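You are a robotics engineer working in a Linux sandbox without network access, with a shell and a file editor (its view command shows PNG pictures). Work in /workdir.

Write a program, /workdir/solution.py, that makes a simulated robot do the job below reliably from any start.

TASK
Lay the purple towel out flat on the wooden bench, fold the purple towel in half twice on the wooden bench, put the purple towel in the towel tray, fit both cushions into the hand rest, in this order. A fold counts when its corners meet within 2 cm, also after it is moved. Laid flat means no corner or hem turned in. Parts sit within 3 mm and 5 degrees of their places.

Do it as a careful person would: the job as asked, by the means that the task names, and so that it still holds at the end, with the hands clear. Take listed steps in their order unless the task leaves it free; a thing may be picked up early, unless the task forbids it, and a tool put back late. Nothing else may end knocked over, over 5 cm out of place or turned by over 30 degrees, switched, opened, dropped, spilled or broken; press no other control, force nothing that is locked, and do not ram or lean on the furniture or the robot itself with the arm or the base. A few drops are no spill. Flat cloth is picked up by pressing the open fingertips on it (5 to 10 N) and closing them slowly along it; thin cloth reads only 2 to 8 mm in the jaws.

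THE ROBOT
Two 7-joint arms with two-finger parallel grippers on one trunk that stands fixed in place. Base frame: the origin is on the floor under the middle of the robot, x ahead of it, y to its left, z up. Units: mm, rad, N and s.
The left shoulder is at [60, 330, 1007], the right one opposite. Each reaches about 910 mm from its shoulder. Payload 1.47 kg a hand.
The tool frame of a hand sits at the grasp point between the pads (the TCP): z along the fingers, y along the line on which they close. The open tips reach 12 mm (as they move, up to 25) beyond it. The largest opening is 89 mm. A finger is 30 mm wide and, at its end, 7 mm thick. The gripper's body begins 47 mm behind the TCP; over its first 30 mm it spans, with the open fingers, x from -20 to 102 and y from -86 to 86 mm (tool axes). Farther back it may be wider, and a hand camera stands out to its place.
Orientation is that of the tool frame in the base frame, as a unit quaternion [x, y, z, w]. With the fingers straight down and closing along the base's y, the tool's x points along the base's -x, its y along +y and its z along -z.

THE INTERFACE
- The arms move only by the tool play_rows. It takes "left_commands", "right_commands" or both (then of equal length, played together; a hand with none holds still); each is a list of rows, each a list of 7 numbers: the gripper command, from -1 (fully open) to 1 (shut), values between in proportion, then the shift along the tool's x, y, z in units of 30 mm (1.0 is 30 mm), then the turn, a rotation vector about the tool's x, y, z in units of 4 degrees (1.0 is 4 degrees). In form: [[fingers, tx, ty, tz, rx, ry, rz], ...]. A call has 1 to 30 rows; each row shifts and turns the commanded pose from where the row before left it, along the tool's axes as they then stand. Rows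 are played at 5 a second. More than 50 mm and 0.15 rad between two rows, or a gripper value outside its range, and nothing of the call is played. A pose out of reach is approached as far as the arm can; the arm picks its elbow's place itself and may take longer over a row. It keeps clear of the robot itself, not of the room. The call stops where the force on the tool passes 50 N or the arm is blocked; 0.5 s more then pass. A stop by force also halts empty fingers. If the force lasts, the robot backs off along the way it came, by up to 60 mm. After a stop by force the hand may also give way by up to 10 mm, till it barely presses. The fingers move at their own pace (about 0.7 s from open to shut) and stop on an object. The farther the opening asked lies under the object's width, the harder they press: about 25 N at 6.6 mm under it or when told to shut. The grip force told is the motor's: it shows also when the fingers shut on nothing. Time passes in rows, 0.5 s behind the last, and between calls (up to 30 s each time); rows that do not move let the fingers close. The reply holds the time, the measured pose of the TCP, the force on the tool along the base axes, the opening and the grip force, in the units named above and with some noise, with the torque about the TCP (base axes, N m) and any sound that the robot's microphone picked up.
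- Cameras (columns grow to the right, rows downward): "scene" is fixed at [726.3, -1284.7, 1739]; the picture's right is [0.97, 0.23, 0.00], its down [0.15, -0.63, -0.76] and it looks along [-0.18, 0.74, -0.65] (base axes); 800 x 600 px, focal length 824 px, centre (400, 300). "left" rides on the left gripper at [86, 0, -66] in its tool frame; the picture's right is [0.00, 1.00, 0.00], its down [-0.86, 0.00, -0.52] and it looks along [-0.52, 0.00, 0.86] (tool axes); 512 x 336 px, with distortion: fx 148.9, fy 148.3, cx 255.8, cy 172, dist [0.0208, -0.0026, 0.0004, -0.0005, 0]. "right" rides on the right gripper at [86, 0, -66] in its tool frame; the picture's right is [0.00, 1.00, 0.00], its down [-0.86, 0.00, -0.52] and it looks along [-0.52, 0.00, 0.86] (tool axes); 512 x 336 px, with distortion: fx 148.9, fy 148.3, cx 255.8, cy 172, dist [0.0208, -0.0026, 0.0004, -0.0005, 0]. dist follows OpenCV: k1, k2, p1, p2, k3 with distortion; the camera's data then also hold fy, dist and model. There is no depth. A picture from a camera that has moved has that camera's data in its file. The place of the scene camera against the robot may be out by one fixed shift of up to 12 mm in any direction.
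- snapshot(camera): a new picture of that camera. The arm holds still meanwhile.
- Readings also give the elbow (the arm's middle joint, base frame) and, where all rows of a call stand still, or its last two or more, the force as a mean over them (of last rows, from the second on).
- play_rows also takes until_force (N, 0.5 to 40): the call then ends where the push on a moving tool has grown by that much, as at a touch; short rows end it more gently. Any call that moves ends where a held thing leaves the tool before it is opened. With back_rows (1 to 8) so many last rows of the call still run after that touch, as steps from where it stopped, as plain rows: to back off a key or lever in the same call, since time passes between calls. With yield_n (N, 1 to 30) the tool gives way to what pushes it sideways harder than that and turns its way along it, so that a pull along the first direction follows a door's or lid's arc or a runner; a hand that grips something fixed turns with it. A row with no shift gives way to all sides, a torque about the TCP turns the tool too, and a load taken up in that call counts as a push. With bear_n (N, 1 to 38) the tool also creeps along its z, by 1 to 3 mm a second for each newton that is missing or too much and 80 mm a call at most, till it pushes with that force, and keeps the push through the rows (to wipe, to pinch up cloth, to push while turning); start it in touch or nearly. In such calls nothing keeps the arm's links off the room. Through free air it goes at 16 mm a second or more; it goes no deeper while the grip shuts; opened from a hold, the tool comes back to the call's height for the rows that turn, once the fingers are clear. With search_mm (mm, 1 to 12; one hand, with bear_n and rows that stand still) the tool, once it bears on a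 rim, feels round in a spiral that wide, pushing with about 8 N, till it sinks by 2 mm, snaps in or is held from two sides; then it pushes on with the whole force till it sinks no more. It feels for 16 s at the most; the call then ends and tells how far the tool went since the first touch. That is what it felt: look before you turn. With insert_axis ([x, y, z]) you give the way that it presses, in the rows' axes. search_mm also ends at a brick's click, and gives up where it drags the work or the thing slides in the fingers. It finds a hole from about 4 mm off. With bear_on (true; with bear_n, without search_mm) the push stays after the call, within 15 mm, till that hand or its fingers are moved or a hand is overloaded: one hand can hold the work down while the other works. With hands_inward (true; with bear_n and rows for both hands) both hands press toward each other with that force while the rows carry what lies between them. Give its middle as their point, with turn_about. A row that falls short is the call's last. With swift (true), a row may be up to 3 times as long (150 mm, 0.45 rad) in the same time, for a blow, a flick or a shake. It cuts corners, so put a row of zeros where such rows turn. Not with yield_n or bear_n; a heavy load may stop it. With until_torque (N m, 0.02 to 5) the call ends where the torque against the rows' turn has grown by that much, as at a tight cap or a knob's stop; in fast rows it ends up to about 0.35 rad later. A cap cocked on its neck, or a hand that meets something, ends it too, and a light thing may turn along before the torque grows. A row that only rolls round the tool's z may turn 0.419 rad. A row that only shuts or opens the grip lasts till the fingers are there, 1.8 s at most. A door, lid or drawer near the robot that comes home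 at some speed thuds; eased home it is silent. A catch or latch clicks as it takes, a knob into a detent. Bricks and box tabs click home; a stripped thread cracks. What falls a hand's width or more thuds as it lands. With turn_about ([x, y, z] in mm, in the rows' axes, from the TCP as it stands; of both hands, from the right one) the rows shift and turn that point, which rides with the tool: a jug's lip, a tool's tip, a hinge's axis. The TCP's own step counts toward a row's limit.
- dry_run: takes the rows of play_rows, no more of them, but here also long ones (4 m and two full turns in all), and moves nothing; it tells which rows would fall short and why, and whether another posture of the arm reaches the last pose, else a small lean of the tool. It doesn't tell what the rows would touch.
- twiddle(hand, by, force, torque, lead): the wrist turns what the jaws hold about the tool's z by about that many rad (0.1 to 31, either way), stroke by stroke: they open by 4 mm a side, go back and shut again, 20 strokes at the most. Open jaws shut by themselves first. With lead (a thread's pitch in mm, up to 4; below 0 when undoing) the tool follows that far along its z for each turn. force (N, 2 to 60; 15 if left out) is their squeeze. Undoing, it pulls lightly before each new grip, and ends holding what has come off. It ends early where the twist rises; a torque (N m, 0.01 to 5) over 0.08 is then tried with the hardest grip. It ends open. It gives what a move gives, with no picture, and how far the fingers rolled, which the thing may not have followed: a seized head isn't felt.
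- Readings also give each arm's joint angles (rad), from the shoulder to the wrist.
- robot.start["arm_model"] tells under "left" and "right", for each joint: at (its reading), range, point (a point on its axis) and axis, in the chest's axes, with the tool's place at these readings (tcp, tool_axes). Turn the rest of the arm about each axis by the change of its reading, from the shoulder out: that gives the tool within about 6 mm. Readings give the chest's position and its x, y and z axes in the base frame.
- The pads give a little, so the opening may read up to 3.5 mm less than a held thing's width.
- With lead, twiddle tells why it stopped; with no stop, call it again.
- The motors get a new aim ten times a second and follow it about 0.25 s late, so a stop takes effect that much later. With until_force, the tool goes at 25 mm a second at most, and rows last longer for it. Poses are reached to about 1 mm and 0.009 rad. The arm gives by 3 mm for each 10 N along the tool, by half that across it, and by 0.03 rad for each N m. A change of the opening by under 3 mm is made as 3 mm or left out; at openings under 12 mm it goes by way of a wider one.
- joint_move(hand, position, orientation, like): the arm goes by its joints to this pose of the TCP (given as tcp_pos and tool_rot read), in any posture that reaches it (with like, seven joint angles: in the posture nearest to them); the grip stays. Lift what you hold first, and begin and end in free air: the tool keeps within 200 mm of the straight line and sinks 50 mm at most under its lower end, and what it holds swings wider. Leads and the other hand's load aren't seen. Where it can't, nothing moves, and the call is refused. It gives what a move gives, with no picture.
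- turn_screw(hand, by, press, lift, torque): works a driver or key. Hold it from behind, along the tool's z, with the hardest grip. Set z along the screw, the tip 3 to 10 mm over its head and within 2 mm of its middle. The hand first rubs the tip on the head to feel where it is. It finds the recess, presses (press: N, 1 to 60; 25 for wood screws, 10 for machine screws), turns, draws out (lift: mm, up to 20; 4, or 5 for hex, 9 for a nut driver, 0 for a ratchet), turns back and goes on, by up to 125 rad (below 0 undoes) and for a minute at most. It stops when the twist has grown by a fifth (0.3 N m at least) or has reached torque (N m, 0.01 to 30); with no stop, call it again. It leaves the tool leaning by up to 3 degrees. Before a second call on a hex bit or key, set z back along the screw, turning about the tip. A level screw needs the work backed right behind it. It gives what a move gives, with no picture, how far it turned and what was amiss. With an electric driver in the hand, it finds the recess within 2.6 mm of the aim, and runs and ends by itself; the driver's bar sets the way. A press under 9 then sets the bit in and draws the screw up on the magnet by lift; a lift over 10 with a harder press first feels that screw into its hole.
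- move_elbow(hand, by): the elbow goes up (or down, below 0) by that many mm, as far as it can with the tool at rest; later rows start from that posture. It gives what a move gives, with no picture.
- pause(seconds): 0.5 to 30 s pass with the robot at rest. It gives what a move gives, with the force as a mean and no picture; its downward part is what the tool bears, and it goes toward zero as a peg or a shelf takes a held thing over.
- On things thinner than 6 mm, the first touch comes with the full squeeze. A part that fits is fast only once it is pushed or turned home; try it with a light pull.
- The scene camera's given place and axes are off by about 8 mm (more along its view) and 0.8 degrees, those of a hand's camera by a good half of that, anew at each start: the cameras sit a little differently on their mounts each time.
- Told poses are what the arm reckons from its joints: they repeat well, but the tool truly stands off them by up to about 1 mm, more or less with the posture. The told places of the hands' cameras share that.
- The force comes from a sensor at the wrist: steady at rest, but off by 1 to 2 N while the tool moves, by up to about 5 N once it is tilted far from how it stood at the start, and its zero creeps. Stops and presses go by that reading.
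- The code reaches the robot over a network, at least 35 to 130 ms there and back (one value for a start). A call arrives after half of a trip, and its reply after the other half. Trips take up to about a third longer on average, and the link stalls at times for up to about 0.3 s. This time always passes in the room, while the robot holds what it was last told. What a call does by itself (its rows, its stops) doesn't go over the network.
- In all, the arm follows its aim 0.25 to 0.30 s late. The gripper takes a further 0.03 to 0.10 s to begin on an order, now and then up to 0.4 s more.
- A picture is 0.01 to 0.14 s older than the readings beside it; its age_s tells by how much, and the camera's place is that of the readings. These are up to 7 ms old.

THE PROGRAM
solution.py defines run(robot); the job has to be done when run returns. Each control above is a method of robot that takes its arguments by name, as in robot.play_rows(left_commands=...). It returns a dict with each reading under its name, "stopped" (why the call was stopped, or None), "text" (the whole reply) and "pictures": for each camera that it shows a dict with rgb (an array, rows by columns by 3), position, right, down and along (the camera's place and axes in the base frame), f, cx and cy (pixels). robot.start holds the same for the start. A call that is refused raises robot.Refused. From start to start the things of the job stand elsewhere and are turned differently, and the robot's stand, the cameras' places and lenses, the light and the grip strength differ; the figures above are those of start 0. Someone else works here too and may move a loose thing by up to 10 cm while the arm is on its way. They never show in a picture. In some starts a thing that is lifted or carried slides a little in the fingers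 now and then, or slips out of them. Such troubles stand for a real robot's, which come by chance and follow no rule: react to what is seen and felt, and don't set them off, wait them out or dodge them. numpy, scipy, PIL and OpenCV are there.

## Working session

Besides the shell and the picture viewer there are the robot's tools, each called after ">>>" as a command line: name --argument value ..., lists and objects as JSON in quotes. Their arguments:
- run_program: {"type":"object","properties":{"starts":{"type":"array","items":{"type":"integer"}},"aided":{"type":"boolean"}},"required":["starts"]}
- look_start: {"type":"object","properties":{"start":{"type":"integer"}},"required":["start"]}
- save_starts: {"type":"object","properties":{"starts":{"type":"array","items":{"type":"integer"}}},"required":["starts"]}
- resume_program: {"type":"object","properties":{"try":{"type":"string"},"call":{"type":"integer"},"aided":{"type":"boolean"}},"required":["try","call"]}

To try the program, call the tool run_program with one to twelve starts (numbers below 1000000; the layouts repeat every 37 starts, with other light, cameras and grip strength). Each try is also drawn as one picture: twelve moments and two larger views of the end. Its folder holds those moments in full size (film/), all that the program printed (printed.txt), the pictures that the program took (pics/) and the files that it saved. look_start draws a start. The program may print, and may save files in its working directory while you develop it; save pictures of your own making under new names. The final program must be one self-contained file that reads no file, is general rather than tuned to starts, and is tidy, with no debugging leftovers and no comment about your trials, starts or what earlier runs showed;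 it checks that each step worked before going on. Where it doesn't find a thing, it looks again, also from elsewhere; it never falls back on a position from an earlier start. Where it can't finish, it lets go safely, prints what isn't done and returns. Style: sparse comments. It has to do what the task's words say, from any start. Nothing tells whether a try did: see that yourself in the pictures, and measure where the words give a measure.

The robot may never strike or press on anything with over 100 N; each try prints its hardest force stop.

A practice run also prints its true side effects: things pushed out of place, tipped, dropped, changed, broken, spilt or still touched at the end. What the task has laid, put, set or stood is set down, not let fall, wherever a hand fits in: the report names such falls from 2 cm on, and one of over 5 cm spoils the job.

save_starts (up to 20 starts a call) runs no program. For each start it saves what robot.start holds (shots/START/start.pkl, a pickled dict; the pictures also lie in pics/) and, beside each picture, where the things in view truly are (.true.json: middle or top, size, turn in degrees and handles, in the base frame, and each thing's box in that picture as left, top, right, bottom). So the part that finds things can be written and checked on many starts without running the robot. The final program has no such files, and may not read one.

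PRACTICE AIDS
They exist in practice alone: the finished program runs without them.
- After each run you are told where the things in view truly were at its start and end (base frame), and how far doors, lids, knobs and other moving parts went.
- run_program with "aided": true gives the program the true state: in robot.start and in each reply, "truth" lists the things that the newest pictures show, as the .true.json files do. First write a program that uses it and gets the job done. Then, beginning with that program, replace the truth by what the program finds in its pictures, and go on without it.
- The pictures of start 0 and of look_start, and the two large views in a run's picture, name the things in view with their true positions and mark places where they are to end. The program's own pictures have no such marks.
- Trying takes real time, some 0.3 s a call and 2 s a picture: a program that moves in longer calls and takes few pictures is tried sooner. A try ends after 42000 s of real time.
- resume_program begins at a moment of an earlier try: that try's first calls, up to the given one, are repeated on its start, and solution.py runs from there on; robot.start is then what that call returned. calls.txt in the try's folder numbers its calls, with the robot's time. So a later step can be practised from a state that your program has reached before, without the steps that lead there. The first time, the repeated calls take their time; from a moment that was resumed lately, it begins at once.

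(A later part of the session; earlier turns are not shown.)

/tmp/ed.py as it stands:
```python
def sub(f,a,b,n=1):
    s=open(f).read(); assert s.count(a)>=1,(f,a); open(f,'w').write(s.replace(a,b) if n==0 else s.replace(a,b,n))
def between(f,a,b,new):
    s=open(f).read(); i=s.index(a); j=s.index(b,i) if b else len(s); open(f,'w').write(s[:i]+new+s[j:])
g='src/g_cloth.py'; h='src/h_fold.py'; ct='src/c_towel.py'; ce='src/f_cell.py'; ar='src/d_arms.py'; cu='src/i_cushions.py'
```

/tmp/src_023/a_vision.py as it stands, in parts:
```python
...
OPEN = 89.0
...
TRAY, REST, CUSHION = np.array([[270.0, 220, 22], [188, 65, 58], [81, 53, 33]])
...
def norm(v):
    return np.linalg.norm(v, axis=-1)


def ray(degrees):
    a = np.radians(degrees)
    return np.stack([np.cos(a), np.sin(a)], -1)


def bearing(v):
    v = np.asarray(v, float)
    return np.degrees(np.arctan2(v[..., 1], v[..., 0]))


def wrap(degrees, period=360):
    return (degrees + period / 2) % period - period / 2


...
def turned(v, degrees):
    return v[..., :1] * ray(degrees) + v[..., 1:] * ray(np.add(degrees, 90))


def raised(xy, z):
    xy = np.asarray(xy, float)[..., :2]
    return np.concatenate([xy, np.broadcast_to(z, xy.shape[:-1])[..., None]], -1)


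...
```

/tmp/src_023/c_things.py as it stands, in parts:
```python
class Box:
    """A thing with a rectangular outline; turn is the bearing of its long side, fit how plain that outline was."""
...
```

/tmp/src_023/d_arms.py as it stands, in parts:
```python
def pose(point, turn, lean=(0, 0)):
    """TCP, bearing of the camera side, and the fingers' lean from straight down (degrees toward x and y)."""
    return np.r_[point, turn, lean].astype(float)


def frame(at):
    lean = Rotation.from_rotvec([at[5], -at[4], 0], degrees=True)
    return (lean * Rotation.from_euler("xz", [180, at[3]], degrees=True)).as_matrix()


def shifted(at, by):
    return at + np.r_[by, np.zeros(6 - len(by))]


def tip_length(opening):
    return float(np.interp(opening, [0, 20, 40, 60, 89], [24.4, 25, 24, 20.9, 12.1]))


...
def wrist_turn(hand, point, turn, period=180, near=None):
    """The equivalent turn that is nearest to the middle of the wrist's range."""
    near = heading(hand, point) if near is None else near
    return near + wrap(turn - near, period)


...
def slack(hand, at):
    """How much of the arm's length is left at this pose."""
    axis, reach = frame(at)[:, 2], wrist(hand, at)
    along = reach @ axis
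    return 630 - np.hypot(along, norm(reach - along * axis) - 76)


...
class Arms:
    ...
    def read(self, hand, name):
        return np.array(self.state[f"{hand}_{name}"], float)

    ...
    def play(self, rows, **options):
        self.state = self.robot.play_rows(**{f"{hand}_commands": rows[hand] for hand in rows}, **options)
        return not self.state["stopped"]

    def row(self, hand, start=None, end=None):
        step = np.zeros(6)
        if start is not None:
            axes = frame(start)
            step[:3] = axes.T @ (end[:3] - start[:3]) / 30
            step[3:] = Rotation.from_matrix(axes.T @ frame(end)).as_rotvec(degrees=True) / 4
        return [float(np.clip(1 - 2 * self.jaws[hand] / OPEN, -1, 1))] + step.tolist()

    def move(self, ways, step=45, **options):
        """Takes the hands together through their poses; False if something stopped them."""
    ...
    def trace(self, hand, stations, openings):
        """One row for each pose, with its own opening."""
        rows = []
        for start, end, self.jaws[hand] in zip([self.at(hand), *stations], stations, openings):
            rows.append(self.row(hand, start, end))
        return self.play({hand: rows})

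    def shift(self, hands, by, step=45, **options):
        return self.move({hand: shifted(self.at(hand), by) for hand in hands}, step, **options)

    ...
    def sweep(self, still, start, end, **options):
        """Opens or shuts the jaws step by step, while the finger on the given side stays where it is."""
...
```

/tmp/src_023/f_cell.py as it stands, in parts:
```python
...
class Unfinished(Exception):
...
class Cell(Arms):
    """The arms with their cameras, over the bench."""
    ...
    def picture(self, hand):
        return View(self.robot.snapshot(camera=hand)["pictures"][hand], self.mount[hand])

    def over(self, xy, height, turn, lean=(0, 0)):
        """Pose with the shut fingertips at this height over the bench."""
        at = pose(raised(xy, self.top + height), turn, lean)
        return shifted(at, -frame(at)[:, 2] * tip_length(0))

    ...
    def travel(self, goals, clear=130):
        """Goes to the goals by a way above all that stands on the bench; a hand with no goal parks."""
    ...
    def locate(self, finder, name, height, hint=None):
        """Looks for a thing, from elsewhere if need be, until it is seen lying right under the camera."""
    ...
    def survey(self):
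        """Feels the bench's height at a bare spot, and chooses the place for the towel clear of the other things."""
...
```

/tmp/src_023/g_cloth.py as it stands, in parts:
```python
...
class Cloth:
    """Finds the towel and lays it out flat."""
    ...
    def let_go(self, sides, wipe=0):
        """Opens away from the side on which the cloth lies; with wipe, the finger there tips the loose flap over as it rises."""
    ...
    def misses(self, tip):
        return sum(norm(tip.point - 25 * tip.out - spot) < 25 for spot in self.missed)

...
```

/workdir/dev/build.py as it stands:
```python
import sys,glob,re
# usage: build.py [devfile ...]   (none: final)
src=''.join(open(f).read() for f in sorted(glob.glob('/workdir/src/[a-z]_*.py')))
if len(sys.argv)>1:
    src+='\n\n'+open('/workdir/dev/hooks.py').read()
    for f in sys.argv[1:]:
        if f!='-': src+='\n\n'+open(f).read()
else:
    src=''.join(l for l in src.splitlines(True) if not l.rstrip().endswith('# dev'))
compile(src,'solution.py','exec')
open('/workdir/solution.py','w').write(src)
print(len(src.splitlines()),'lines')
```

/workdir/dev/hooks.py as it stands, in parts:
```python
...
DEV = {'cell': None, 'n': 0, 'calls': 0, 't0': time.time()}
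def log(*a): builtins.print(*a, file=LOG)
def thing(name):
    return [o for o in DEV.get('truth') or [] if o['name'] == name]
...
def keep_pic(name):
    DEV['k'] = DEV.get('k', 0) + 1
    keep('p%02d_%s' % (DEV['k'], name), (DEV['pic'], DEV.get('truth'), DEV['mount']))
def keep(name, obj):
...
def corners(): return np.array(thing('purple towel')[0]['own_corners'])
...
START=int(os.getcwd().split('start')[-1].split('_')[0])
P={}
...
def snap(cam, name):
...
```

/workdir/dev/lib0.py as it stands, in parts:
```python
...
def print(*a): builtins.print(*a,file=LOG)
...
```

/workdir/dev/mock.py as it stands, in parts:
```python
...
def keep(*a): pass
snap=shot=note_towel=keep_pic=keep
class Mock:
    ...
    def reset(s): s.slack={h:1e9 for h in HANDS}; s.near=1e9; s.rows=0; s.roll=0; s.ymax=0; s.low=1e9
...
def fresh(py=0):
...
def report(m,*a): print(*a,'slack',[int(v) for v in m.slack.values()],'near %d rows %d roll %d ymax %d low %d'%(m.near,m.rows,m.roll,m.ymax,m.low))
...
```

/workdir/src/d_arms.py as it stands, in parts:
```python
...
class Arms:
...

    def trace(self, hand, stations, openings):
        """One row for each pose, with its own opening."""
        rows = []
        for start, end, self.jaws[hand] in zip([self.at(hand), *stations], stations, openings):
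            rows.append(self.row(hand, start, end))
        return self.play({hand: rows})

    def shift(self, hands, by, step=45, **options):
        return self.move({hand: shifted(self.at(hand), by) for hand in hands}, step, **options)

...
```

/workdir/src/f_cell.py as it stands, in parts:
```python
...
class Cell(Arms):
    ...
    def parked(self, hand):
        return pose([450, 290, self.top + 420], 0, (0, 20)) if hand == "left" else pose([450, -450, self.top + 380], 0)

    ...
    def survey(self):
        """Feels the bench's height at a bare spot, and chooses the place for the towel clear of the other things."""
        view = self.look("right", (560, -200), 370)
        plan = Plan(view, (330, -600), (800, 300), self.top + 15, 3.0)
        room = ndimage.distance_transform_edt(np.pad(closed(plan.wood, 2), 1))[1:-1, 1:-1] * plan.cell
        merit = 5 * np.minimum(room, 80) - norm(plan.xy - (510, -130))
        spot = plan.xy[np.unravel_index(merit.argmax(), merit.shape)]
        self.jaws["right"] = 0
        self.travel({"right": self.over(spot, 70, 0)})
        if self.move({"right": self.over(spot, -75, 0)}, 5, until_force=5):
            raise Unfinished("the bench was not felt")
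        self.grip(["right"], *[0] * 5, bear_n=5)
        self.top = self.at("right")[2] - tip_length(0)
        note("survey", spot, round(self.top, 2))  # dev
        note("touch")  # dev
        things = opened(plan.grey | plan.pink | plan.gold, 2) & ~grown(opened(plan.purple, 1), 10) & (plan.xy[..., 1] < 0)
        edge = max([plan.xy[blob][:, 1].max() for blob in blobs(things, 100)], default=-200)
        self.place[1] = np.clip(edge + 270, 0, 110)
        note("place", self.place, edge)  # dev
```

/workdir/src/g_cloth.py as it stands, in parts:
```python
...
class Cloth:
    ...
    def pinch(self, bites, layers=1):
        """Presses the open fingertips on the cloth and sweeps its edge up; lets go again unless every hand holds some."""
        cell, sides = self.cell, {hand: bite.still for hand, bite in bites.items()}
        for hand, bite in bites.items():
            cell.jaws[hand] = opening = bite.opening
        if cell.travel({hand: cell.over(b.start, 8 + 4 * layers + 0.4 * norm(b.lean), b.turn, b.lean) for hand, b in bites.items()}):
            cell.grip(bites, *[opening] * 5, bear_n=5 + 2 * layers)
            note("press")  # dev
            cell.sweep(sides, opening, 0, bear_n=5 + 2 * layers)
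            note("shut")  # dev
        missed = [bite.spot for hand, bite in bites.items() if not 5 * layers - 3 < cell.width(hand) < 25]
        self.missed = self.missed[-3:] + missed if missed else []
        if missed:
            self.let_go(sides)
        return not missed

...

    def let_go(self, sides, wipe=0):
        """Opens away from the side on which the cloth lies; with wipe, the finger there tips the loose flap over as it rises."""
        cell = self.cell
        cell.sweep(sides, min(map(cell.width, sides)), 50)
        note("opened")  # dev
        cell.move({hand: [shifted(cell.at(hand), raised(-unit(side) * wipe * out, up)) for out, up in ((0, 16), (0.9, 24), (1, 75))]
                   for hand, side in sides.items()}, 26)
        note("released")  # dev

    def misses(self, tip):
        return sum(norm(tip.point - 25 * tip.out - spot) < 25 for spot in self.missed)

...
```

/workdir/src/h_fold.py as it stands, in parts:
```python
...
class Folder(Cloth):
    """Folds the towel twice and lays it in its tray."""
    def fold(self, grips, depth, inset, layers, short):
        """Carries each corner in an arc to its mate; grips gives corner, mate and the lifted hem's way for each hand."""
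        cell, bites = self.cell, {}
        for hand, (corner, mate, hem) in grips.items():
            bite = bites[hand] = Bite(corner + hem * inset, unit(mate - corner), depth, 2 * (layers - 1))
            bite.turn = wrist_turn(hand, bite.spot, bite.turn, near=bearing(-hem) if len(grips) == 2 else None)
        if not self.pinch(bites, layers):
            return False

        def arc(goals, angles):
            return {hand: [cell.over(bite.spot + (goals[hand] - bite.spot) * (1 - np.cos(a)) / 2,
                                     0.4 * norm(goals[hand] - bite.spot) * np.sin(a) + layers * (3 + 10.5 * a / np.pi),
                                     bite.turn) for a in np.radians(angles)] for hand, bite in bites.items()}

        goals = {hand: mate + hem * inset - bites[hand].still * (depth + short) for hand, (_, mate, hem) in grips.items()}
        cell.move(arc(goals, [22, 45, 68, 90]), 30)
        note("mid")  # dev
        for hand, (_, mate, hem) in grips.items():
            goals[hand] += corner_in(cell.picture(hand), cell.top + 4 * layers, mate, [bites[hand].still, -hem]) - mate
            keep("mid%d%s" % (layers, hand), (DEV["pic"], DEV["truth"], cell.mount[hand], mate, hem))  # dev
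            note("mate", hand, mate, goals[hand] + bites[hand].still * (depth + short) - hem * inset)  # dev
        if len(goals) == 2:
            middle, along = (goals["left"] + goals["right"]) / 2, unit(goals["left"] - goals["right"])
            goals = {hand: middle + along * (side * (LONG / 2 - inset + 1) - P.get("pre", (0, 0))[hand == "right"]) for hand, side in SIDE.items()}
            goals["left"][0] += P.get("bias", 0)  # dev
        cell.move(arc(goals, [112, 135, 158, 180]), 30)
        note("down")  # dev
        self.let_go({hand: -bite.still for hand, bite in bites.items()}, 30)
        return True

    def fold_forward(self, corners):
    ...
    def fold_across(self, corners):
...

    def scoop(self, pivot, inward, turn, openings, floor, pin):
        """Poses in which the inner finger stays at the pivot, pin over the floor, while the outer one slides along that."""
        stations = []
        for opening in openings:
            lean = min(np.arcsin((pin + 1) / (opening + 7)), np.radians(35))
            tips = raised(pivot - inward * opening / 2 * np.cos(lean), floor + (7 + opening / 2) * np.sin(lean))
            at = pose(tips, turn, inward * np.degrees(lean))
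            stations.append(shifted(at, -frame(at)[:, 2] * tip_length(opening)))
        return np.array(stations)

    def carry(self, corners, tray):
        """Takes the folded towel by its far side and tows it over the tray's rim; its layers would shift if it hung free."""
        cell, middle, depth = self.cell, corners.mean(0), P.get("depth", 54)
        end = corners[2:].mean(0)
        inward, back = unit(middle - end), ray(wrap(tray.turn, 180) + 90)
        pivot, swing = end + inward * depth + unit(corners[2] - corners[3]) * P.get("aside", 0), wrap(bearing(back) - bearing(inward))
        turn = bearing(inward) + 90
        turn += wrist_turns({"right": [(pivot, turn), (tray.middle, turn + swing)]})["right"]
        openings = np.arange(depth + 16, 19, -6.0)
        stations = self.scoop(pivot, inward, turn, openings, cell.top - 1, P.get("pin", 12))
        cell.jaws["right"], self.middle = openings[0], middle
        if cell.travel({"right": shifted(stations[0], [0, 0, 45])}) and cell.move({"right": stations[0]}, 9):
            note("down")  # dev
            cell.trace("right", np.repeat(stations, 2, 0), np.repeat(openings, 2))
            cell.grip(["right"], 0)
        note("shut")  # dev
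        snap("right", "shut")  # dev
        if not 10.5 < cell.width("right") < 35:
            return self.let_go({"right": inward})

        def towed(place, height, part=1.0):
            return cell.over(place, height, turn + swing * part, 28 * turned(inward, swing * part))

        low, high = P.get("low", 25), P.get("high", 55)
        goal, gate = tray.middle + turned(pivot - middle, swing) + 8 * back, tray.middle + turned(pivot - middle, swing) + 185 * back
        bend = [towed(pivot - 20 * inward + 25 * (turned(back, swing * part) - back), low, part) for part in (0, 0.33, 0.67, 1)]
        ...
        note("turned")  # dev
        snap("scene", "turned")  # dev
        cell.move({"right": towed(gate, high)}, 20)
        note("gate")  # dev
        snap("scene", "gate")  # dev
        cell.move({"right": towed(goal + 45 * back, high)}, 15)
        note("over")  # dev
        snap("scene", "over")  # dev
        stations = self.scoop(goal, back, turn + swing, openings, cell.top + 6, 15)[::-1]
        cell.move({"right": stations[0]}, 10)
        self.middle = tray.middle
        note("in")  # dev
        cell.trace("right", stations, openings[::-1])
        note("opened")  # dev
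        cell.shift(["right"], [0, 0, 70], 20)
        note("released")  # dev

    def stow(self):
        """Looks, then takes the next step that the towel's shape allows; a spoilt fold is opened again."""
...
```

```bash
cd /workdir; python3 - <<'E'
exec(open('/tmp/ed.py').read())
between(ar,'    def trace(self','    def shift(self','''    def trace(self, ways, openings):
        """One row for each pose, with its own opening."""
        rows = {hand: [] for hand in ways}
        for hand, way in ways.items():
            for start, end, self.jaws[hand] in zip([self.at(hand), *way], way, openings):
                rows[hand].append(self.row(hand, start, end))
        return self.play(rows)

''')
between(g,'    def let_go(self','    def misses(self','''    def let_go(self, sides):
        """Opens away from the side on which the cloth lies."""
        self.cell.sweep(sides, min(map(self.cell.width, sides)), 50)
        note("opened")  # dev
        self.cell.shift(sides, [0, 0, 75], 26)
        note("released")  # dev

''')
sub(g,'''            note("press")  # dev
''','''            note("press")  # dev
            close_up(bites, "press", layers)  # dev
''')
sub(g,'''            note("shut")  # dev
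''','''            note("shut")  # dev
            close_up(bites, "shut", layers)  # dev
''')
between(h,'        def arc(goals, angles):','        goals = {hand: mate','''        def arc(goals, angles):
            return {hand: [cell.over(bite.spot + (goals[hand] - bite.spot) * (1 - np.cos(a)) / 2,
                                     0.4 * norm(goals[hand] - bite.spot) * np.sin(a) ** (P.get("power", 1) if a > 1.6 else 1) + 3 * layers + (3.5 * layers + 6) * a / np.pi,
                                     bite.turn, bite.still * lean * min(np.cos(a), 0)) for a in np.radians(angles)] for hand, bite in bites.items()}

        lean = P.get("lean", 22)
''')
sub(h,'''        self.let_go({hand: -bite.still for hand, bite in bites.items()}, 30)
''','''        close_up(bites, "down", layers)  # dev
        openings = np.arange(8 + 5 * layers, depth + 30, 7.0)
        cell.trace({hand: self.scoop(goals[hand] - 2 * layers * bite.still, -bite.still, bite.turn, openings, cell.top + 6 * layers + 3, lean)
                    for hand, bite in bites.items()}, openings)
        note("opened")  # dev
        close_up(bites, "opened", layers)  # dev
        cell.move({hand: shifted(cell.at(hand), raised(15 * bite.still, 70)) for hand, bite in bites.items()}, 20)
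        note("released")  # dev
        close_up(bites, "released", layers)  # dev
''')
between(h,'    def scoop(self','    def carry(self','''    def scoop(self, pivot, inward, turn, openings, floor, leans):
        """Poses in which the inner finger stays over the pivot while the outer one slides along the floor."""
        stations = []
        for opening, lean in np.broadcast(openings, np.radians(leans)):
            tips = raised(pivot - inward * opening / 2 * np.cos(lean), floor + (7 + opening / 2) * np.sin(lean))
            at = pose(tips, turn, inward * np.degrees(lean))
            stations.append(shifted(at, -frame(at)[:, 2] * tip_length(opening)))
        return np.array(stations)

''')
sub(h,'''        stations = self.scoop(pivot, inward, turn, openings, cell.top - 1, P.get("pin", 12))
''','''        firm, light = np.degrees(np.arcsin(np.minimum([[13], [16]] / (openings + 7), 0.57)))
        stations = self.scoop(pivot, inward, turn, openings, cell.top - 1, firm)
''')
sub(h,'cell.top + 6, 15)[::-1]','cell.top + 6, light)[::-1]')
sub(h,'cell.trace("right", np.repeat(stations, 2, 0), np.repeat(openings, 2))','cell.trace({"right": np.repeat(stations, 2, 0)}, np.repeat(openings, 2))')
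sub(h,'cell.trace("right", stations, openings[::-1])','cell.trace({"right": stations}, openings[::-1])')
for t in ('turned','gate','over'): sub(h,'        snap("scene", "%s")  # dev\n'%t,'')
sub(h,'        snap("right", "shut")  # dev\n','')
sub(ce,'np.clip(edge + 270, 0, 110)','np.clip(edge + 270, 40, 110)')
sub('dev/mock.py','snap=shot=','close_up=snap=shot=')
open('dev/hooks.py','a').write('''def close_up(hands, tag, layers):
    if sys._getframe(1).f_code.co_name == 'fold' or sys._getframe(2).f_code.co_name == 'fold':
        for h in hands:
            DEV['cell'].picture(h); DEV['c'] = DEV.get('c', 0) + 1
            keep('c%02d_%s%d%s' % (DEV['c'], tag, layers, h[0]), (DEV['pic'], DEV.get('truth'), DEV['mount'], DEV['cell'].at(h)))
import sys
''')
E
cat > dev/e14.py <<'E'
def rel(tag):
    C = corners().astype(float); o = DEV.setdefault('order', None)
    if o is None:
        first = np.argmin(C[:, 2]); o = DEV['order'] = [first, 3 - first, (3 - first) ^ 1, first ^ 1]
    D = norm(C[:, None, :2] - C[:, :2])
    log('S', tag, 'spread %.0f' % D.max(), 'at', C[o[0], :2], (C[o[1:]] - C[o[0]])[:, :2].astype(int).tolist(), 'z', (C[o, 2] - 740).astype(int).tolist(), 'top', thing('purple towel')[0]['top_z'] - 740)
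_note = note
def note(tag, *a):
    _note(tag, *a)
    if not a and DEV.get('carry') and thing('purple towel'): rel(tag)
def inspect(cell, hand, corner, out, name):
    cell.jaws[hand] = OPEN
    turn = wrist_turn(hand, corner, bearing(out), 360)
    at = pose(raised(corner + 20 * out - 86 * ray(turn), cell.top + 75), turn)
    cell.travel({hand: at}); cell.picture(hand); keep_pic(name)
_carry = Folder.carry
def trial(self, corners, tray):
    cell = self.cell; DEV['carry'] = 1; log('V', P['high'], P['aside'])
    inspect(cell, 'right', corners[1], ray(-90), 'stack')
    _carry(self, corners, tray)
    tray = cell.locate(tray_in, 'tray', 260, tray.middle)[0]; keep_pic('tray'); note('last')
    inspect(cell, 'right', tray.middle + turned(np.array([-100, 78]), wrap(tray.turn, 180)), ray(90), 'stack')
    raise Unfinished('all')
Folder.carry = trial
_look = Cloth.look
def timed(self, *a):
    if self.cell.state['time_s'] > LIMIT: raise Unfinished('time')
    return _look(self, *a)
Cloth.look = timed
def run(robot):
    n = ORDER.index(START)
    P.update(lax=15, bias=9, pre=(3, 0), short2=9, bite2=46, power=(1, 2)[n % 2], high=(75, 75, 90, 90, 70, 70)[n % 6], aside=(0, 0, 0, 0, 14, 14)[n % 6])
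    cell = Cell(robot); log('place', P)
    try:
        cell.survey()
        Folder(cell).stow()
    except Unfinished as e:
        log('STOWED', e)
    except Exception:
        log(traceback.format_exc())
    note('end')
ORDER = [0, 3, 5, 8, 12, 13, 14, 19, 21, 23, 24, 34]; LIMIT = 260
E
cat > /tmp/m.py <<'E'
__name__='x'
exec(open('/workdir/dev/mock.py').read())
P.update(short2=9,power=2)
for py,dx in ((40,0),(20,25),(110,0)):
    m,c=fresh(py); k=Folder(c); C=np.array([[425,200],[425,-200],[705,-200],[705,200.]])+(dx,py)
    mv=c.move; tr=c.trace
    if py==40:
        c.move=lambda w,*a,**k:(print(np.array(w['left'])[-2:] if np.ndim(w['left'])>1 else w['left']),mv(w,*a,**k))[1]
        c.trace=lambda w,o:(print('T',w['left'][[0,1,-1]],o),tr(w,o))[1]
    k.fold_forward(C); report(m,'fold1'); m.reset(); C[2:,0]=565+dx; m.held=10; k.fold_across(C); report(m,'fold2'); C[[0,3],1]=py
    c.move=mv; c.trace=tr
    m.reset(); m.held=15; k.carry(C,Box((400,-400),8,TRAY[:2],22)); report(m,'carry')
E
python3 /tmp/m.py; python3 dev/build.py dev/e14.py
```

```text
[692. 222. 870.  90.   0.   0.]
[692. 222. 776.  90.   0.   0.]
[[607. 222. 847.  90.   0.   0.]
 [568. 222. 854.  90.   0.   0.]]
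[[459. 228. 786.  90.  20.   0.]
 [450. 228. 775.  90.  22.   0.]]
T [[446. 228. 777.  90.  22.   0.]
 [443. 228. 779.  90.  22.   0.]
 [425. 228. 782.  90.  22.   0.]] [13. 20. 27. 34. 41. 48. 55. 62.]
[410. 228. 852.  90.  22.   0.]
fold1 slack [53, 35] near 363 rows 53 roll 118 ymax 227 low 749
[410. 228. 870.  90.  22.   0.]
[455. 223. 870.   0.   0.  -2.]
[455. 223. 781.   0.   0.  -2.]
[[455. 102. 887.   0.   0.   0.]
 [455.  46. 897.   0.   0.   0.]]
[[ 455. -103.  797.    0.    0.   20.]
 [ 455. -114.  782.    0.    0.   22.]]
T [[ 455. -119.  784.    0.    0.   22.]
 [ 455. -122.  785.    0.    0.   22.]
 [ 455. -142.  787.    0.    0.   22.]] [18. 25. 32. 39. 46. 53. 60. 67. 74.]
[ 455. -157.  857.    0.    0.   22.]
fold2 slack [12, 140] near 203 rows 58 roll 118 ymax 231 low 754
left [ 455. -157.  857.    0.    0.   22.]
left [ 455. -157.  870.    0.    0.   22.]
left [ 455. -157.  870.    0.    0.   22.]
left [ 455. -157.  870.    0.    0.   22.]
left [ 455. -157.  870.    0.    0.   22.]
left [ 455. -157.  870.    0.    0.   22.]
left [ 455. -157.  870.    0.    0.   22.]
left [ 455. -157.  870.    0.    0.   22.]
left [ 455. -157.  870.    0.    0.   22.]
left [ 455. -157.  870.    0.    0.   22.]
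left [ 455. -157.  870.    0.    0.   22.]
left [ 455. -157.  870.    0.    0.   22.]
left [ 455. -157.  870.    0.    0.   22.]
left [ 455. -157.  870.    0.    0.   22.]
left [ 455. -157.  870.    0.    0.   22.]
carry slack [-9, 57] near 202 rows 103 roll 61 ymax 205 low 739
fold1 slack [26, 17] near 363 rows 53 roll 113 ymax 203 low 749
left [ 480. -134.  782.    0.   -0.   22.]
left [ 480. -134.  782.    0.   -0.   22.]
left [ 480. -134.  782.    0.   -0.   22.]
left [ 480. -134.  782.    0.   -0.   22.]
left [ 480. -134.  782.    0.   -0.   22.]
left [ 480. -134.  782.    0.   -0.   22.]
left [ 480. -134.  782.    0.   -0.   22.]
left [ 480. -134.  782.    0.   -0.   22.]
left [ 480. -134.  782.    0.   -0.   22.]
left [ 480. -162.  787.    0.   -0.   22.]
left [ 480. -162.  787.    0.   -0.   22.]
left [ 480. -162.  787.    0.   -0.   22.]
left [ 480. -162.  787.    0.   -0.   22.]
fold2 slack [-17, 140] near 186 rows 58 roll 113 ymax 211 low 754
left [ 480. -177.  857.    0.   -0.   22.]
left [ 480. -177.  870.    0.   -0.   22.]
left [ 480. -177.  870.    0.   -0.   22.]
left [ 480. -177.  870.    0.   -0.   22.]
left [ 480. -177.  870.    0.   -0.   22.]
left [ 480. -177.  870.    0.   -0.   22.]
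left [ 480. -177.  870.    0.   -0.   22.]
left [ 480. -177.  870.    0.   -0.   22.]
left [ 480. -177.  870.    0.   -0.   22.]
left [ 480. -177.  870.    0.   -0.   22.]
left [ 480. -177.  870.    0.   -0.   22.]
left [ 480. -177.  870.    0.   -0.   22.]
left [ 480. -177.  870.    0.   -0.   22.]
left [ 480. -177.  870.    0.   -0.   22.]
left [ 480. -177.  870.    0.   -0.   22.]
carry slack [-39, 41] near 184 rows 103 roll 64 ymax 205 low 739
fold1 slack [61, 13] near 363 rows 53 roll 125 ymax 293 low 749
fold2 slack [69, 140] near 273 rows 58 roll 125 ymax 301 low 754
carry slack [47, 25] near 233 rows 105 roll 55 ymax 205 low 739
1425 lines
```

```bash
cd /workdir; python3 - <<'E'
exec(open('/tmp/ed.py').read())
sub(h,'''        lean = P.get("lean", 22)
''','''        def room(lean):
            return min(slack(hand, cell.over(mate + hem * inset, 25, 0, -bites[hand].still * lean)) for hand, (_, mate, hem) in grips.items())

        lean = next((lean for lean in range(22, 6, -2) if room(lean) > 2), 6)
        note("lean", lean)  # dev
''')
sub(h,'cell.move({hand: shifted(cell.at(hand), raised(15 * bite.still, 70)) for hand, bite in bites.items()}, 20)','cell.move({hand: pose(cell.at(hand)[:3] + raised(8 * bite.still, 75), bite.turn) for hand, bite in bites.items()}, 20)')
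sub(ce,'np.clip(edge + 270, 40, 110)','np.clip(edge + 270, 35, 110)')
sub(ce,'pose([450, -450, self.top + 380], 0)','pose([450, -500, self.top + 380], 0)')
E
sed -i 's/((40,0),(20,25),(110,0))/((35,0),(20,25),(110,0))/' /tmp/m.py; python3 /tmp/m.py | uniq; python3 dev/build.py dev/e14.py
```

```text
fold1 slack [52, 37] near 363 rows 53 roll 117 ymax 225 low 749
fold2 slack [30, 128] near 302 rows 56 roll 117 ymax 226 low 754
carry slack [70, 59] near 278 rows 102 roll 61 ymax 205 low 739
fold1 slack [26, 17] near 363 rows 53 roll 113 ymax 203 low 749
fold2 slack [25, 128] near 313 rows 55 roll 113 ymax 211 low 754
carry slack [43, 41] near 280 rows 103 roll 64 ymax 205 low 739
fold1 slack [61, 13] near 363 rows 53 roll 125 ymax 293 low 749
fold2 slack [69, 128] near 351 rows 56 roll 125 ymax 301 low 754
carry slack [117, 25] near 262 rows 104 roll 55 ymax 205 low 739
1429 lines
```

>>> run_program --starts '[0,3,5,8,12,13,14,19,21,23,24,34]' --aided true

```text
start 0: the program ran to its end; ended at 277 s after 146 calls; force stops 0; side effects: none; picture: runs/027_start0/film.png
truly, at the start (base frame, mm): purple towel middle [491.0, 141.0, 762.0], its own corners [[407.0, 194.0, 743.0], [494.0, 86.0, 743.0], [607.0, 109.0, 743.0], [438.0, 219.0, 755.0]], 26% lying open; wooden bench top [730.0, -145.0, 740.0], turned 90.0 degrees; mani tray top [500.0, -501.0, 744.0], turned -94.0 degrees; hand rest middle [845.0, -401.0, 769.0], turned -79.0 degrees; cushion middle [708.0, -434.0, 756.0], turned -70.0 degrees; cushion middle [711.0, -568.0, 756.0], turned -34.0 degrees; towel tray middle [500.0, -501.0, 751.0], turned -94.0 degrees
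truly, at the end (base frame, mm): purple towel middle [488.0, -69.0, 753.0], its own corners [[429.0, -156.0, 748.0], [424.0, -170.0, 763.0], [421.0, -156.0, 773.0], [425.0, -154.0, 743.0]], 27% lying open; wooden bench top [730.0, -145.0, 740.0], turned 90.0 degrees; mani tray top [500.0, -501.0, 744.0], turned -94.0 degrees; hand rest middle [845.0, -401.0, 769.0], turned -79.0 degrees; cushion middle [708.0, -434.0, 756.0], turned -70.0 degrees; cushion middle [711.0, -568.0, 756.0], turned -34.0 degrees; towel tray middle [500.0, -501.0, 751.0], turned -94.0 degrees

start 3: the program ran to its end; ended at 239 s after 128 calls; force stops 0; side effects: none; picture: runs/027_start3/film.png
truly, at the start (base frame, mm): purple towel middle [473.0, 315.0, 763.0], its own corners [[389.0, 372.0, 743.0], [473.0, 262.0, 743.0], [588.0, 283.0, 743.0], [430.0, 395.0, 749.0]], 25% lying open; wooden bench top [630.0, -45.0, 740.0], turned 90.0 degrees; mani tray top [404.0, -390.0, 744.0], turned -93.0 degrees; hand rest middle [698.0, -374.0, 769.0], turned -96.0 degrees; cushion middle [597.0, -315.0, 756.0], turned -84.0 degrees; cushion middle [589.0, -460.0, 756.0], turned -90.0 degrees; towel tray middle [404.0, -390.0, 751.0], turned -93.0 degrees
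truly, at the end (base frame, mm): purple towel middle [400.0, -379.0, 757.0], its own corners [[304.0, -332.0, 765.0], [293.0, -336.0, 755.0], [295.0, -310.0, 750.0], [319.0, -316.0, 768.0]], 27% lying open; wooden bench top [630.0, -45.0, 740.0], turned 90.0 degrees; mani tray top [404.0, -390.0, 744.0], turned -93.0 degrees; hand rest middle [698.0, -374.0, 769.0], turned -96.0 degrees; cushion middle [597.0, -315.0, 756.0], turned -84.0 degrees; cushion middle [589.0, -460.0, 756.0], turned -90.0 degrees; towel tray middle [404.0, -390.0, 751.0], turned -93.0 degrees

start 5: the program ran to its end; ended at 274 s after 142 calls; force stops 0; side effects: none; picture: runs/027_start5/film.png
truly, at the start (base frame, mm): purple towel middle [466.0, 211.0, 763.0], its own corners [[390.0, 277.0, 743.0], [458.0, 157.0, 743.0], [575.0, 159.0, 743.0], [430.0, 295.0, 751.0]], 25% lying open; wooden bench top [630.0, -95.0, 740.0], turned 90.0 degrees; mani tray top [399.0, -451.0, 744.0], turned -93.0 degrees; hand rest middle [722.0, -516.0, 769.0], turned 95.0 degrees; cushion middle [617.0, -421.0, 756.0], turned -72.0 degrees; cushion middle [602.0, -539.0, 756.0], turned 31.0 degrees; towel tray middle [399.0, -451.0, 751.0], turned -93.0 degrees
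truly, at the end (base frame, mm): purple towel middle [392.0, -440.0, 757.0], its own corners [[305.0, -376.0, 766.0], [289.0, -389.0, 747.0], [289.0, -407.0, 754.0], [285.0, -396.0, 755.0]], 26% lying open; wooden bench top [630.0, -95.0, 740.0], turned 90.0 degrees; mani tray top [399.0, -451.0, 744.0], turned -93.0 degrees; hand rest middle [722.0, -516.0, 769.0], turned 95.0 degrees; cushion middle [617.0, -421.0, 756.0], turned -72.0 degrees; cushion middle [602.0, -539.0, 756.0], turned 31.0 degrees; towel tray middle [399.0, -451.0, 751.0], turned -93.0 degrees

start 8: the program ran to its end; ended at 245 s after 133 calls; force stops 0; side effects: none; picture: runs/027_start8/film.png
truly, at the start (base frame, mm): purple towel middle [506.0, 202.0, 762.0], its own corners [[414.0, 247.0, 743.0], [509.0, 147.0, 743.0], [621.0, 186.0, 745.0], [474.0, 353.0, 744.0]], 28% lying open; wooden bench top [680.0, -95.0, 740.0], turned 90.0 degrees; mani tray top [450.0, -440.0, 744.0], turned -90.0 degrees; hand rest middle [756.0, -482.0, 769.0], turned 88.0 degrees; cushion middle [650.0, -383.0, 756.0], turned 55.0 degrees; cushion middle [648.0, -523.0, 756.0], turned 79.0 degrees; towel tray middle [450.0, -440.0, 751.0], turned -90.0 degrees
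truly, at the end (base frame, mm): purple towel middle [448.0, -434.0, 757.0], its own corners [[351.0, -391.0, 763.0], [338.0, -399.0, 753.0], [340.0, -376.0, 748.0], [366.0, -369.0, 769.0]], 26% lying open; wooden bench top [680.0, -95.0, 740.0], turned 90.0 degrees; mani tray top [450.0, -440.0, 744.0], turned -90.0 degrees; hand rest middle [756.0, -482.0, 769.0], turned 88.0 degrees; cushion middle [650.0, -383.0, 756.0], turned 55.0 degrees; cushion middle [648.0, -523.0, 756.0], turned 79.0 degrees; towel tray middle [450.0, -440.0, 751.0], turned -90.0 degrees

start 12: the program ran to its end; ended at 240 s after 126 calls; force stops 0; side effects: none; picture: runs/027_start12/film.png
truly, at the start (base frame, mm): purple towel middle [409.0, 280.0, 763.0], its own corners [[319.0, 326.0, 743.0], [415.0, 227.0, 743.0], [528.0, 258.0, 743.0], [356.0, 355.0, 748.0]], 25% lying open; wooden bench top [630.0, -45.0, 740.0], turned 90.0 degrees; mani tray top [398.0, -410.0, 744.0], turned -96.0 degrees; hand rest middle [728.0, -335.0, 769.0], turned -54.0 degrees; cushion middle [595.0, -330.0, 756.0], turned -90.0 degrees; cushion middle [603.0, -497.0, 756.0], turned -94.0 degrees; towel tray middle [398.0, -410.0, 751.0], turned -96.0 degrees
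truly, at the end (base frame, mm): purple towel middle [397.0, -395.0, 757.0], its own corners [[302.0, -330.0, 761.0], [300.0, -333.0, 755.0], [305.0, -320.0, 747.0], [319.0, -326.0, 771.0]], 26% lying open; wooden bench top [630.0, -45.0, 740.0], turned 90.0 degrees; mani tray top [398.0, -410.0, 744.0], turned -96.0 degrees; hand rest middle [728.0, -335.0, 769.0], turned -54.0 degrees; cushion middle [595.0, -330.0, 756.0], turned -90.0 degrees; cushion middle [603.0, -497.0, 756.0], turned -94.0 degrees; towel tray middle [398.0, -410.0, 751.0], turned -96.0 degrees

start 13: the program ran to its end; ended at 234 s after 129 calls; force stops 0; side effects: none; picture: runs/027_start13/film.png
truly, at the start (base frame, mm): purple towel middle [446.0, 253.0, 762.0], its own corners [[379.0, 329.0, 743.0], [426.0, 200.0, 743.0], [539.0, 177.0, 743.0], [456.0, 404.0, 744.0]], 28% lying open; wooden bench top [680.0, -95.0, 740.0], turned 90.0 degrees; mani tray top [438.0, -467.0, 744.0], turned -93.0 degrees; hand rest middle [787.0, -459.0, 769.0], turned -45.0 degrees; cushion middle [632.0, -360.0, 756.0], turned -89.0 degrees; cushion middle [640.0, -487.0, 756.0], turned -89.0 degrees; towel tray middle [438.0, -467.0, 751.0], turned -93.0 degrees
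truly, at the end (base frame, mm): purple towel middle [433.0, -455.0, 758.0], its own corners [[338.0, -408.0, 762.0], [323.0, -416.0, 760.0], [325.0, -391.0, 749.0], [354.0, -390.0, 769.0]], 26% lying open; wooden bench top [680.0, -95.0, 740.0], turned 90.0 degrees; mani tray top [438.0, -467.0, 744.0], turned -93.0 degrees; hand rest middle [787.0, -459.0, 769.0], turned -45.0 degrees; cushion middle [632.0, -360.0, 756.0], turned -89.0 degrees; cushion middle [640.0, -487.0, 756.0], turned -89.0 degrees; towel tray middle [438.0, -467.0, 751.0], turned -93.0 degrees

start 14: the program ran to its end; ended at 268 s after 137 calls; force stops 0; side effects: none; picture: runs/027_start14/film.png
truly, at the start (base frame, mm): purple towel middle [378.0, 256.0, 762.0], its own corners [[298.0, 318.0, 743.0], [369.0, 201.0, 743.0], [487.0, 198.0, 743.0], [379.0, 408.0, 743.0]], 28% lying open; wooden bench top [630.0, -45.0, 740.0], turned 90.0 degrees; mani tray top [405.0, -377.0, 744.0], turned -85.0 degrees; hand rest middle [704.0, -359.0, 769.0], turned 92.0 degrees; cushion middle [597.0, -290.0, 756.0], turned -93.0 degrees; cushion middle [600.0, -450.0, 756.0], turned -86.0 degrees; towel tray middle [405.0, -377.0, 751.0], turned -85.0 degrees
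truly, at the end (base frame, mm): purple towel middle [406.0, -370.0, 757.0], its own corners [[303.0, -344.0, 759.0], [311.0, -326.0, 758.0], [305.0, -283.0, 755.0], [315.0, -319.0, 764.0]], 29% lying open; wooden bench top [630.0, -45.0, 740.0], turned 90.0 degrees; mani tray top [405.0, -378.0, 744.0], turned -85.0 degrees; hand rest middle [704.0, -359.0, 769.0], turned 92.0 degrees; cushion middle [597.0, -290.0, 756.0], turned -93.0 degrees; cushion middle [600.0, -450.0, 756.0], turned -86.0 degrees; towel tray middle [405.0, -378.0, 751.0], turned -85.0 degrees

start 19: the program ran to its end; ended at 233 s after 127 calls; force stops 0; side effects: none; picture: runs/027_start19/film.png
truly, at the start (base frame, mm): purple towel middle [443.0, 365.0, 762.0], its own corners [[382.0, 447.0, 743.0], [418.0, 313.0, 743.0], [536.0, 290.0, 745.0], [481.0, 513.0, 743.0]], 28% lying open; wooden bench top [680.0, 5.0, 740.0], turned 90.0 degrees; mani tray top [444.0, -371.0, 744.0], turned -90.0 degrees; hand rest middle [785.0, -274.0, 769.0], turned 102.0 degrees; cushion middle [678.0, -299.0, 756.0], turned -84.0 degrees; cushion middle [681.0, -445.0, 756.0], turned 63.0 degrees; towel tray middle [444.0, -371.0, 751.0], turned -90.0 degrees
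truly, at the end (base frame, mm): purple towel middle [438.0, -364.0, 757.0], its own corners [[337.0, -326.0, 760.0], [330.0, -328.0, 753.0], [328.0, -304.0, 749.0], [351.0, -304.0, 767.0]], 26% lying open; wooden bench top [680.0, 5.0, 740.0], turned 90.0 degrees; mani tray top [444.0, -371.0, 744.0], turned -90.0 degrees; hand rest middle [785.0, -274.0, 769.0], turned 102.0 degrees; cushion middle [678.0, -299.0, 756.0], turned -84.0 degrees; cushion middle [681.0, -445.0, 756.0], turned 63.0 degrees; towel tray middle [444.0, -371.0, 751.0], turned -90.0 degrees

start 21: the program ran to its end; ended at 273 s after 136 calls; force stops 0; side effects: none; picture: runs/027_start21/film.png
truly, at the start (base frame, mm): purple towel middle [428.0, 245.0, 762.0], its own corners [[357.0, 315.0, 743.0], [416.0, 191.0, 743.0], [533.0, 181.0, 743.0], [395.0, 330.0, 748.0]], 25% lying open; wooden bench top [630.0, -95.0, 740.0], turned 90.0 degrees; mani tray top [399.0, -468.0, 744.0], turned -81.0 degrees; hand rest middle [743.0, -492.0, 769.0], turned -164.0 degrees; cushion middle [622.0, -345.0, 756.0], turned -54.0 degrees; cushion middle [597.0, -520.0, 756.0], turned -86.0 degrees; towel tray middle [399.0, -468.0, 751.0], turned -81.0 degrees
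truly, at the end (base frame, mm): purple towel middle [395.0, -456.0, 757.0], its own corners [[285.0, -415.0, 759.0], [288.0, -424.0, 754.0], [289.0, -408.0, 748.0], [302.0, -404.0, 771.0]], 26% lying open; wooden bench top [630.0, -95.0, 740.0], turned 90.0 degrees; mani tray top [399.0, -468.0, 744.0], turned -81.0 degrees; hand rest middle [743.0, -492.0, 769.0], turned -164.0 degrees; cushion middle [622.0, -345.0, 756.0], turned -54.0 degrees; cushion middle [597.0, -520.0, 756.0], turned -86.0 degrees; towel tray middle [399.0, -468.0, 751.0], turned -81.0 degrees

start 23: the program ran to its end; ended at 282 s after 130 calls; force stops 1, the hardest at 55 N; side effects: none; picture: runs/027_start23/film.png
truly, at the start (base frame, mm): purple towel middle [426.0, 240.0, 763.0], its own corners [[365.0, 317.0, 743.0], [407.0, 186.0, 742.0], [525.0, 183.0, 743.0], [408.0, 331.0, 753.0]], 25% lying open; wooden bench top [630.0, -95.0, 740.0], turned 90.0 degrees; mani tray top [398.0, -441.0, 744.0], turned -94.0 degrees; hand rest middle [721.0, -521.0, 769.0], turned -95.0 degrees; cushion middle [590.0, -345.0, 756.0], turned -93.0 degrees; cushion middle [621.0, -476.0, 756.0], turned -95.0 degrees; towel tray middle [398.0, -441.0, 751.0], turned -94.0 degrees
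truly, at the end (base frame, mm): purple towel middle [545.0, -2.0, 747.0], its own corners [[492.0, 50.0, 752.0], [707.0, -167.0, 743.0], [437.0, -194.0, 744.0], [462.0, 46.0, 743.0]], 76% lying open; wooden bench top [630.0, -95.0, 740.0], turned 90.0 degrees; mani tray top [398.0, -441.0, 744.0], turned -94.0 degrees; hand rest middle [721.0, -521.0, 769.0], turned -95.0 degrees; cushion middle [590.0, -345.0, 756.0], turned -93.0 degrees; cushion middle [621.0, -476.0, 756.0], turned -95.0 degrees; towel tray middle [398.0, -441.0, 751.0], turned -94.0 degrees

start 24: the program ran to its end; ended at 230 s after 127 calls; force stops 0; side effects: none; picture: runs/027_start24/film.png
truly, at the start (base frame, mm): purple towel middle [452.0, 279.0, 763.0], its own corners [[380.0, 347.0, 743.0], [443.0, 226.0, 743.0], [558.0, 220.0, 743.0], [422.0, 364.0, 752.0]], 25% lying open; wooden bench top [680.0, -95.0, 740.0], turned 90.0 degrees; mani tray top [455.0, -467.0, 744.0], turned -93.0 degrees; hand rest middle [794.0, -458.0, 769.0], turned -71.0 degrees; cushion middle [650.0, -378.0, 756.0], turned -108.0 degrees; cushion middle [671.0, -515.0, 756.0], turned -108.0 degrees; towel tray middle [455.0, -467.0, 751.0], turned -93.0 degrees
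truly, at the end (base frame, mm): purple towel middle [454.0, -435.0, 759.0], its own corners [[361.0, -385.0, 762.0], [334.0, -396.0, 752.0], [345.0, -410.0, 755.0], [343.0, -432.0, 758.0]], 26% lying open; wooden bench top [680.0, -95.0, 740.0], turned 90.0 degrees; mani tray top [456.0, -466.0, 744.0], turned -93.0 degrees; hand rest middle [794.0, -458.0, 769.0], turned -71.0 degrees; cushion middle [650.0, -378.0, 756.0], turned -108.0 degrees; cushion middle [671.0, -515.0, 756.0], turned -108.0 degrees; towel tray middle [456.0, -466.0, 751.0], turned -93.0 degrees

start 34: the program ran to its end; ended at 221 s after 126 calls; force stops 0; side effects: none; picture: runs/027_start34/film.png
truly, at the start (base frame, mm): purple towel middle [449.0, 349.0, 762.0], its own corners [[384.0, 421.0, 743.0], [432.0, 295.0, 743.0], [554.0, 284.0, 746.0], [462.0, 498.0, 743.0]], 28% lying open; wooden bench top [730.0, 5.0, 740.0], turned 90.0 degrees; mani tray top [485.0, -363.0, 744.0], turned -87.0 degrees; hand rest middle [838.0, -241.0, 769.0], turned 43.0 degrees; cushion middle [681.0, -250.0, 756.0], turned -109.0 degrees; cushion middle [713.0, -420.0, 756.0], turned -83.0 degrees; towel tray middle [485.0, -363.0, 751.0], turned -87.0 degrees
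truly, at the end (base frame, mm): purple towel middle [495.0, -35.0, 753.0], its own corners [[436.0, -126.0, 754.0], [446.0, -138.0, 755.0], [426.0, -137.0, 745.0], [430.0, -113.0, 770.0]], 27% lying open; wooden bench top [730.0, 5.0, 740.0], turned 90.0 degrees; mani tray top [485.0, -363.0, 744.0], turned -87.0 degrees; hand rest middle [838.0, -241.0, 769.0], turned 43.0 degrees; cushion middle [681.0, -250.0, 756.0], turned -109.0 degrees; cushion middle [713.0, -420.0, 756.0], turned -83.0 degrees; towel tray middle [485.0, -363.0, 751.0], turned -87.0 degrees
```

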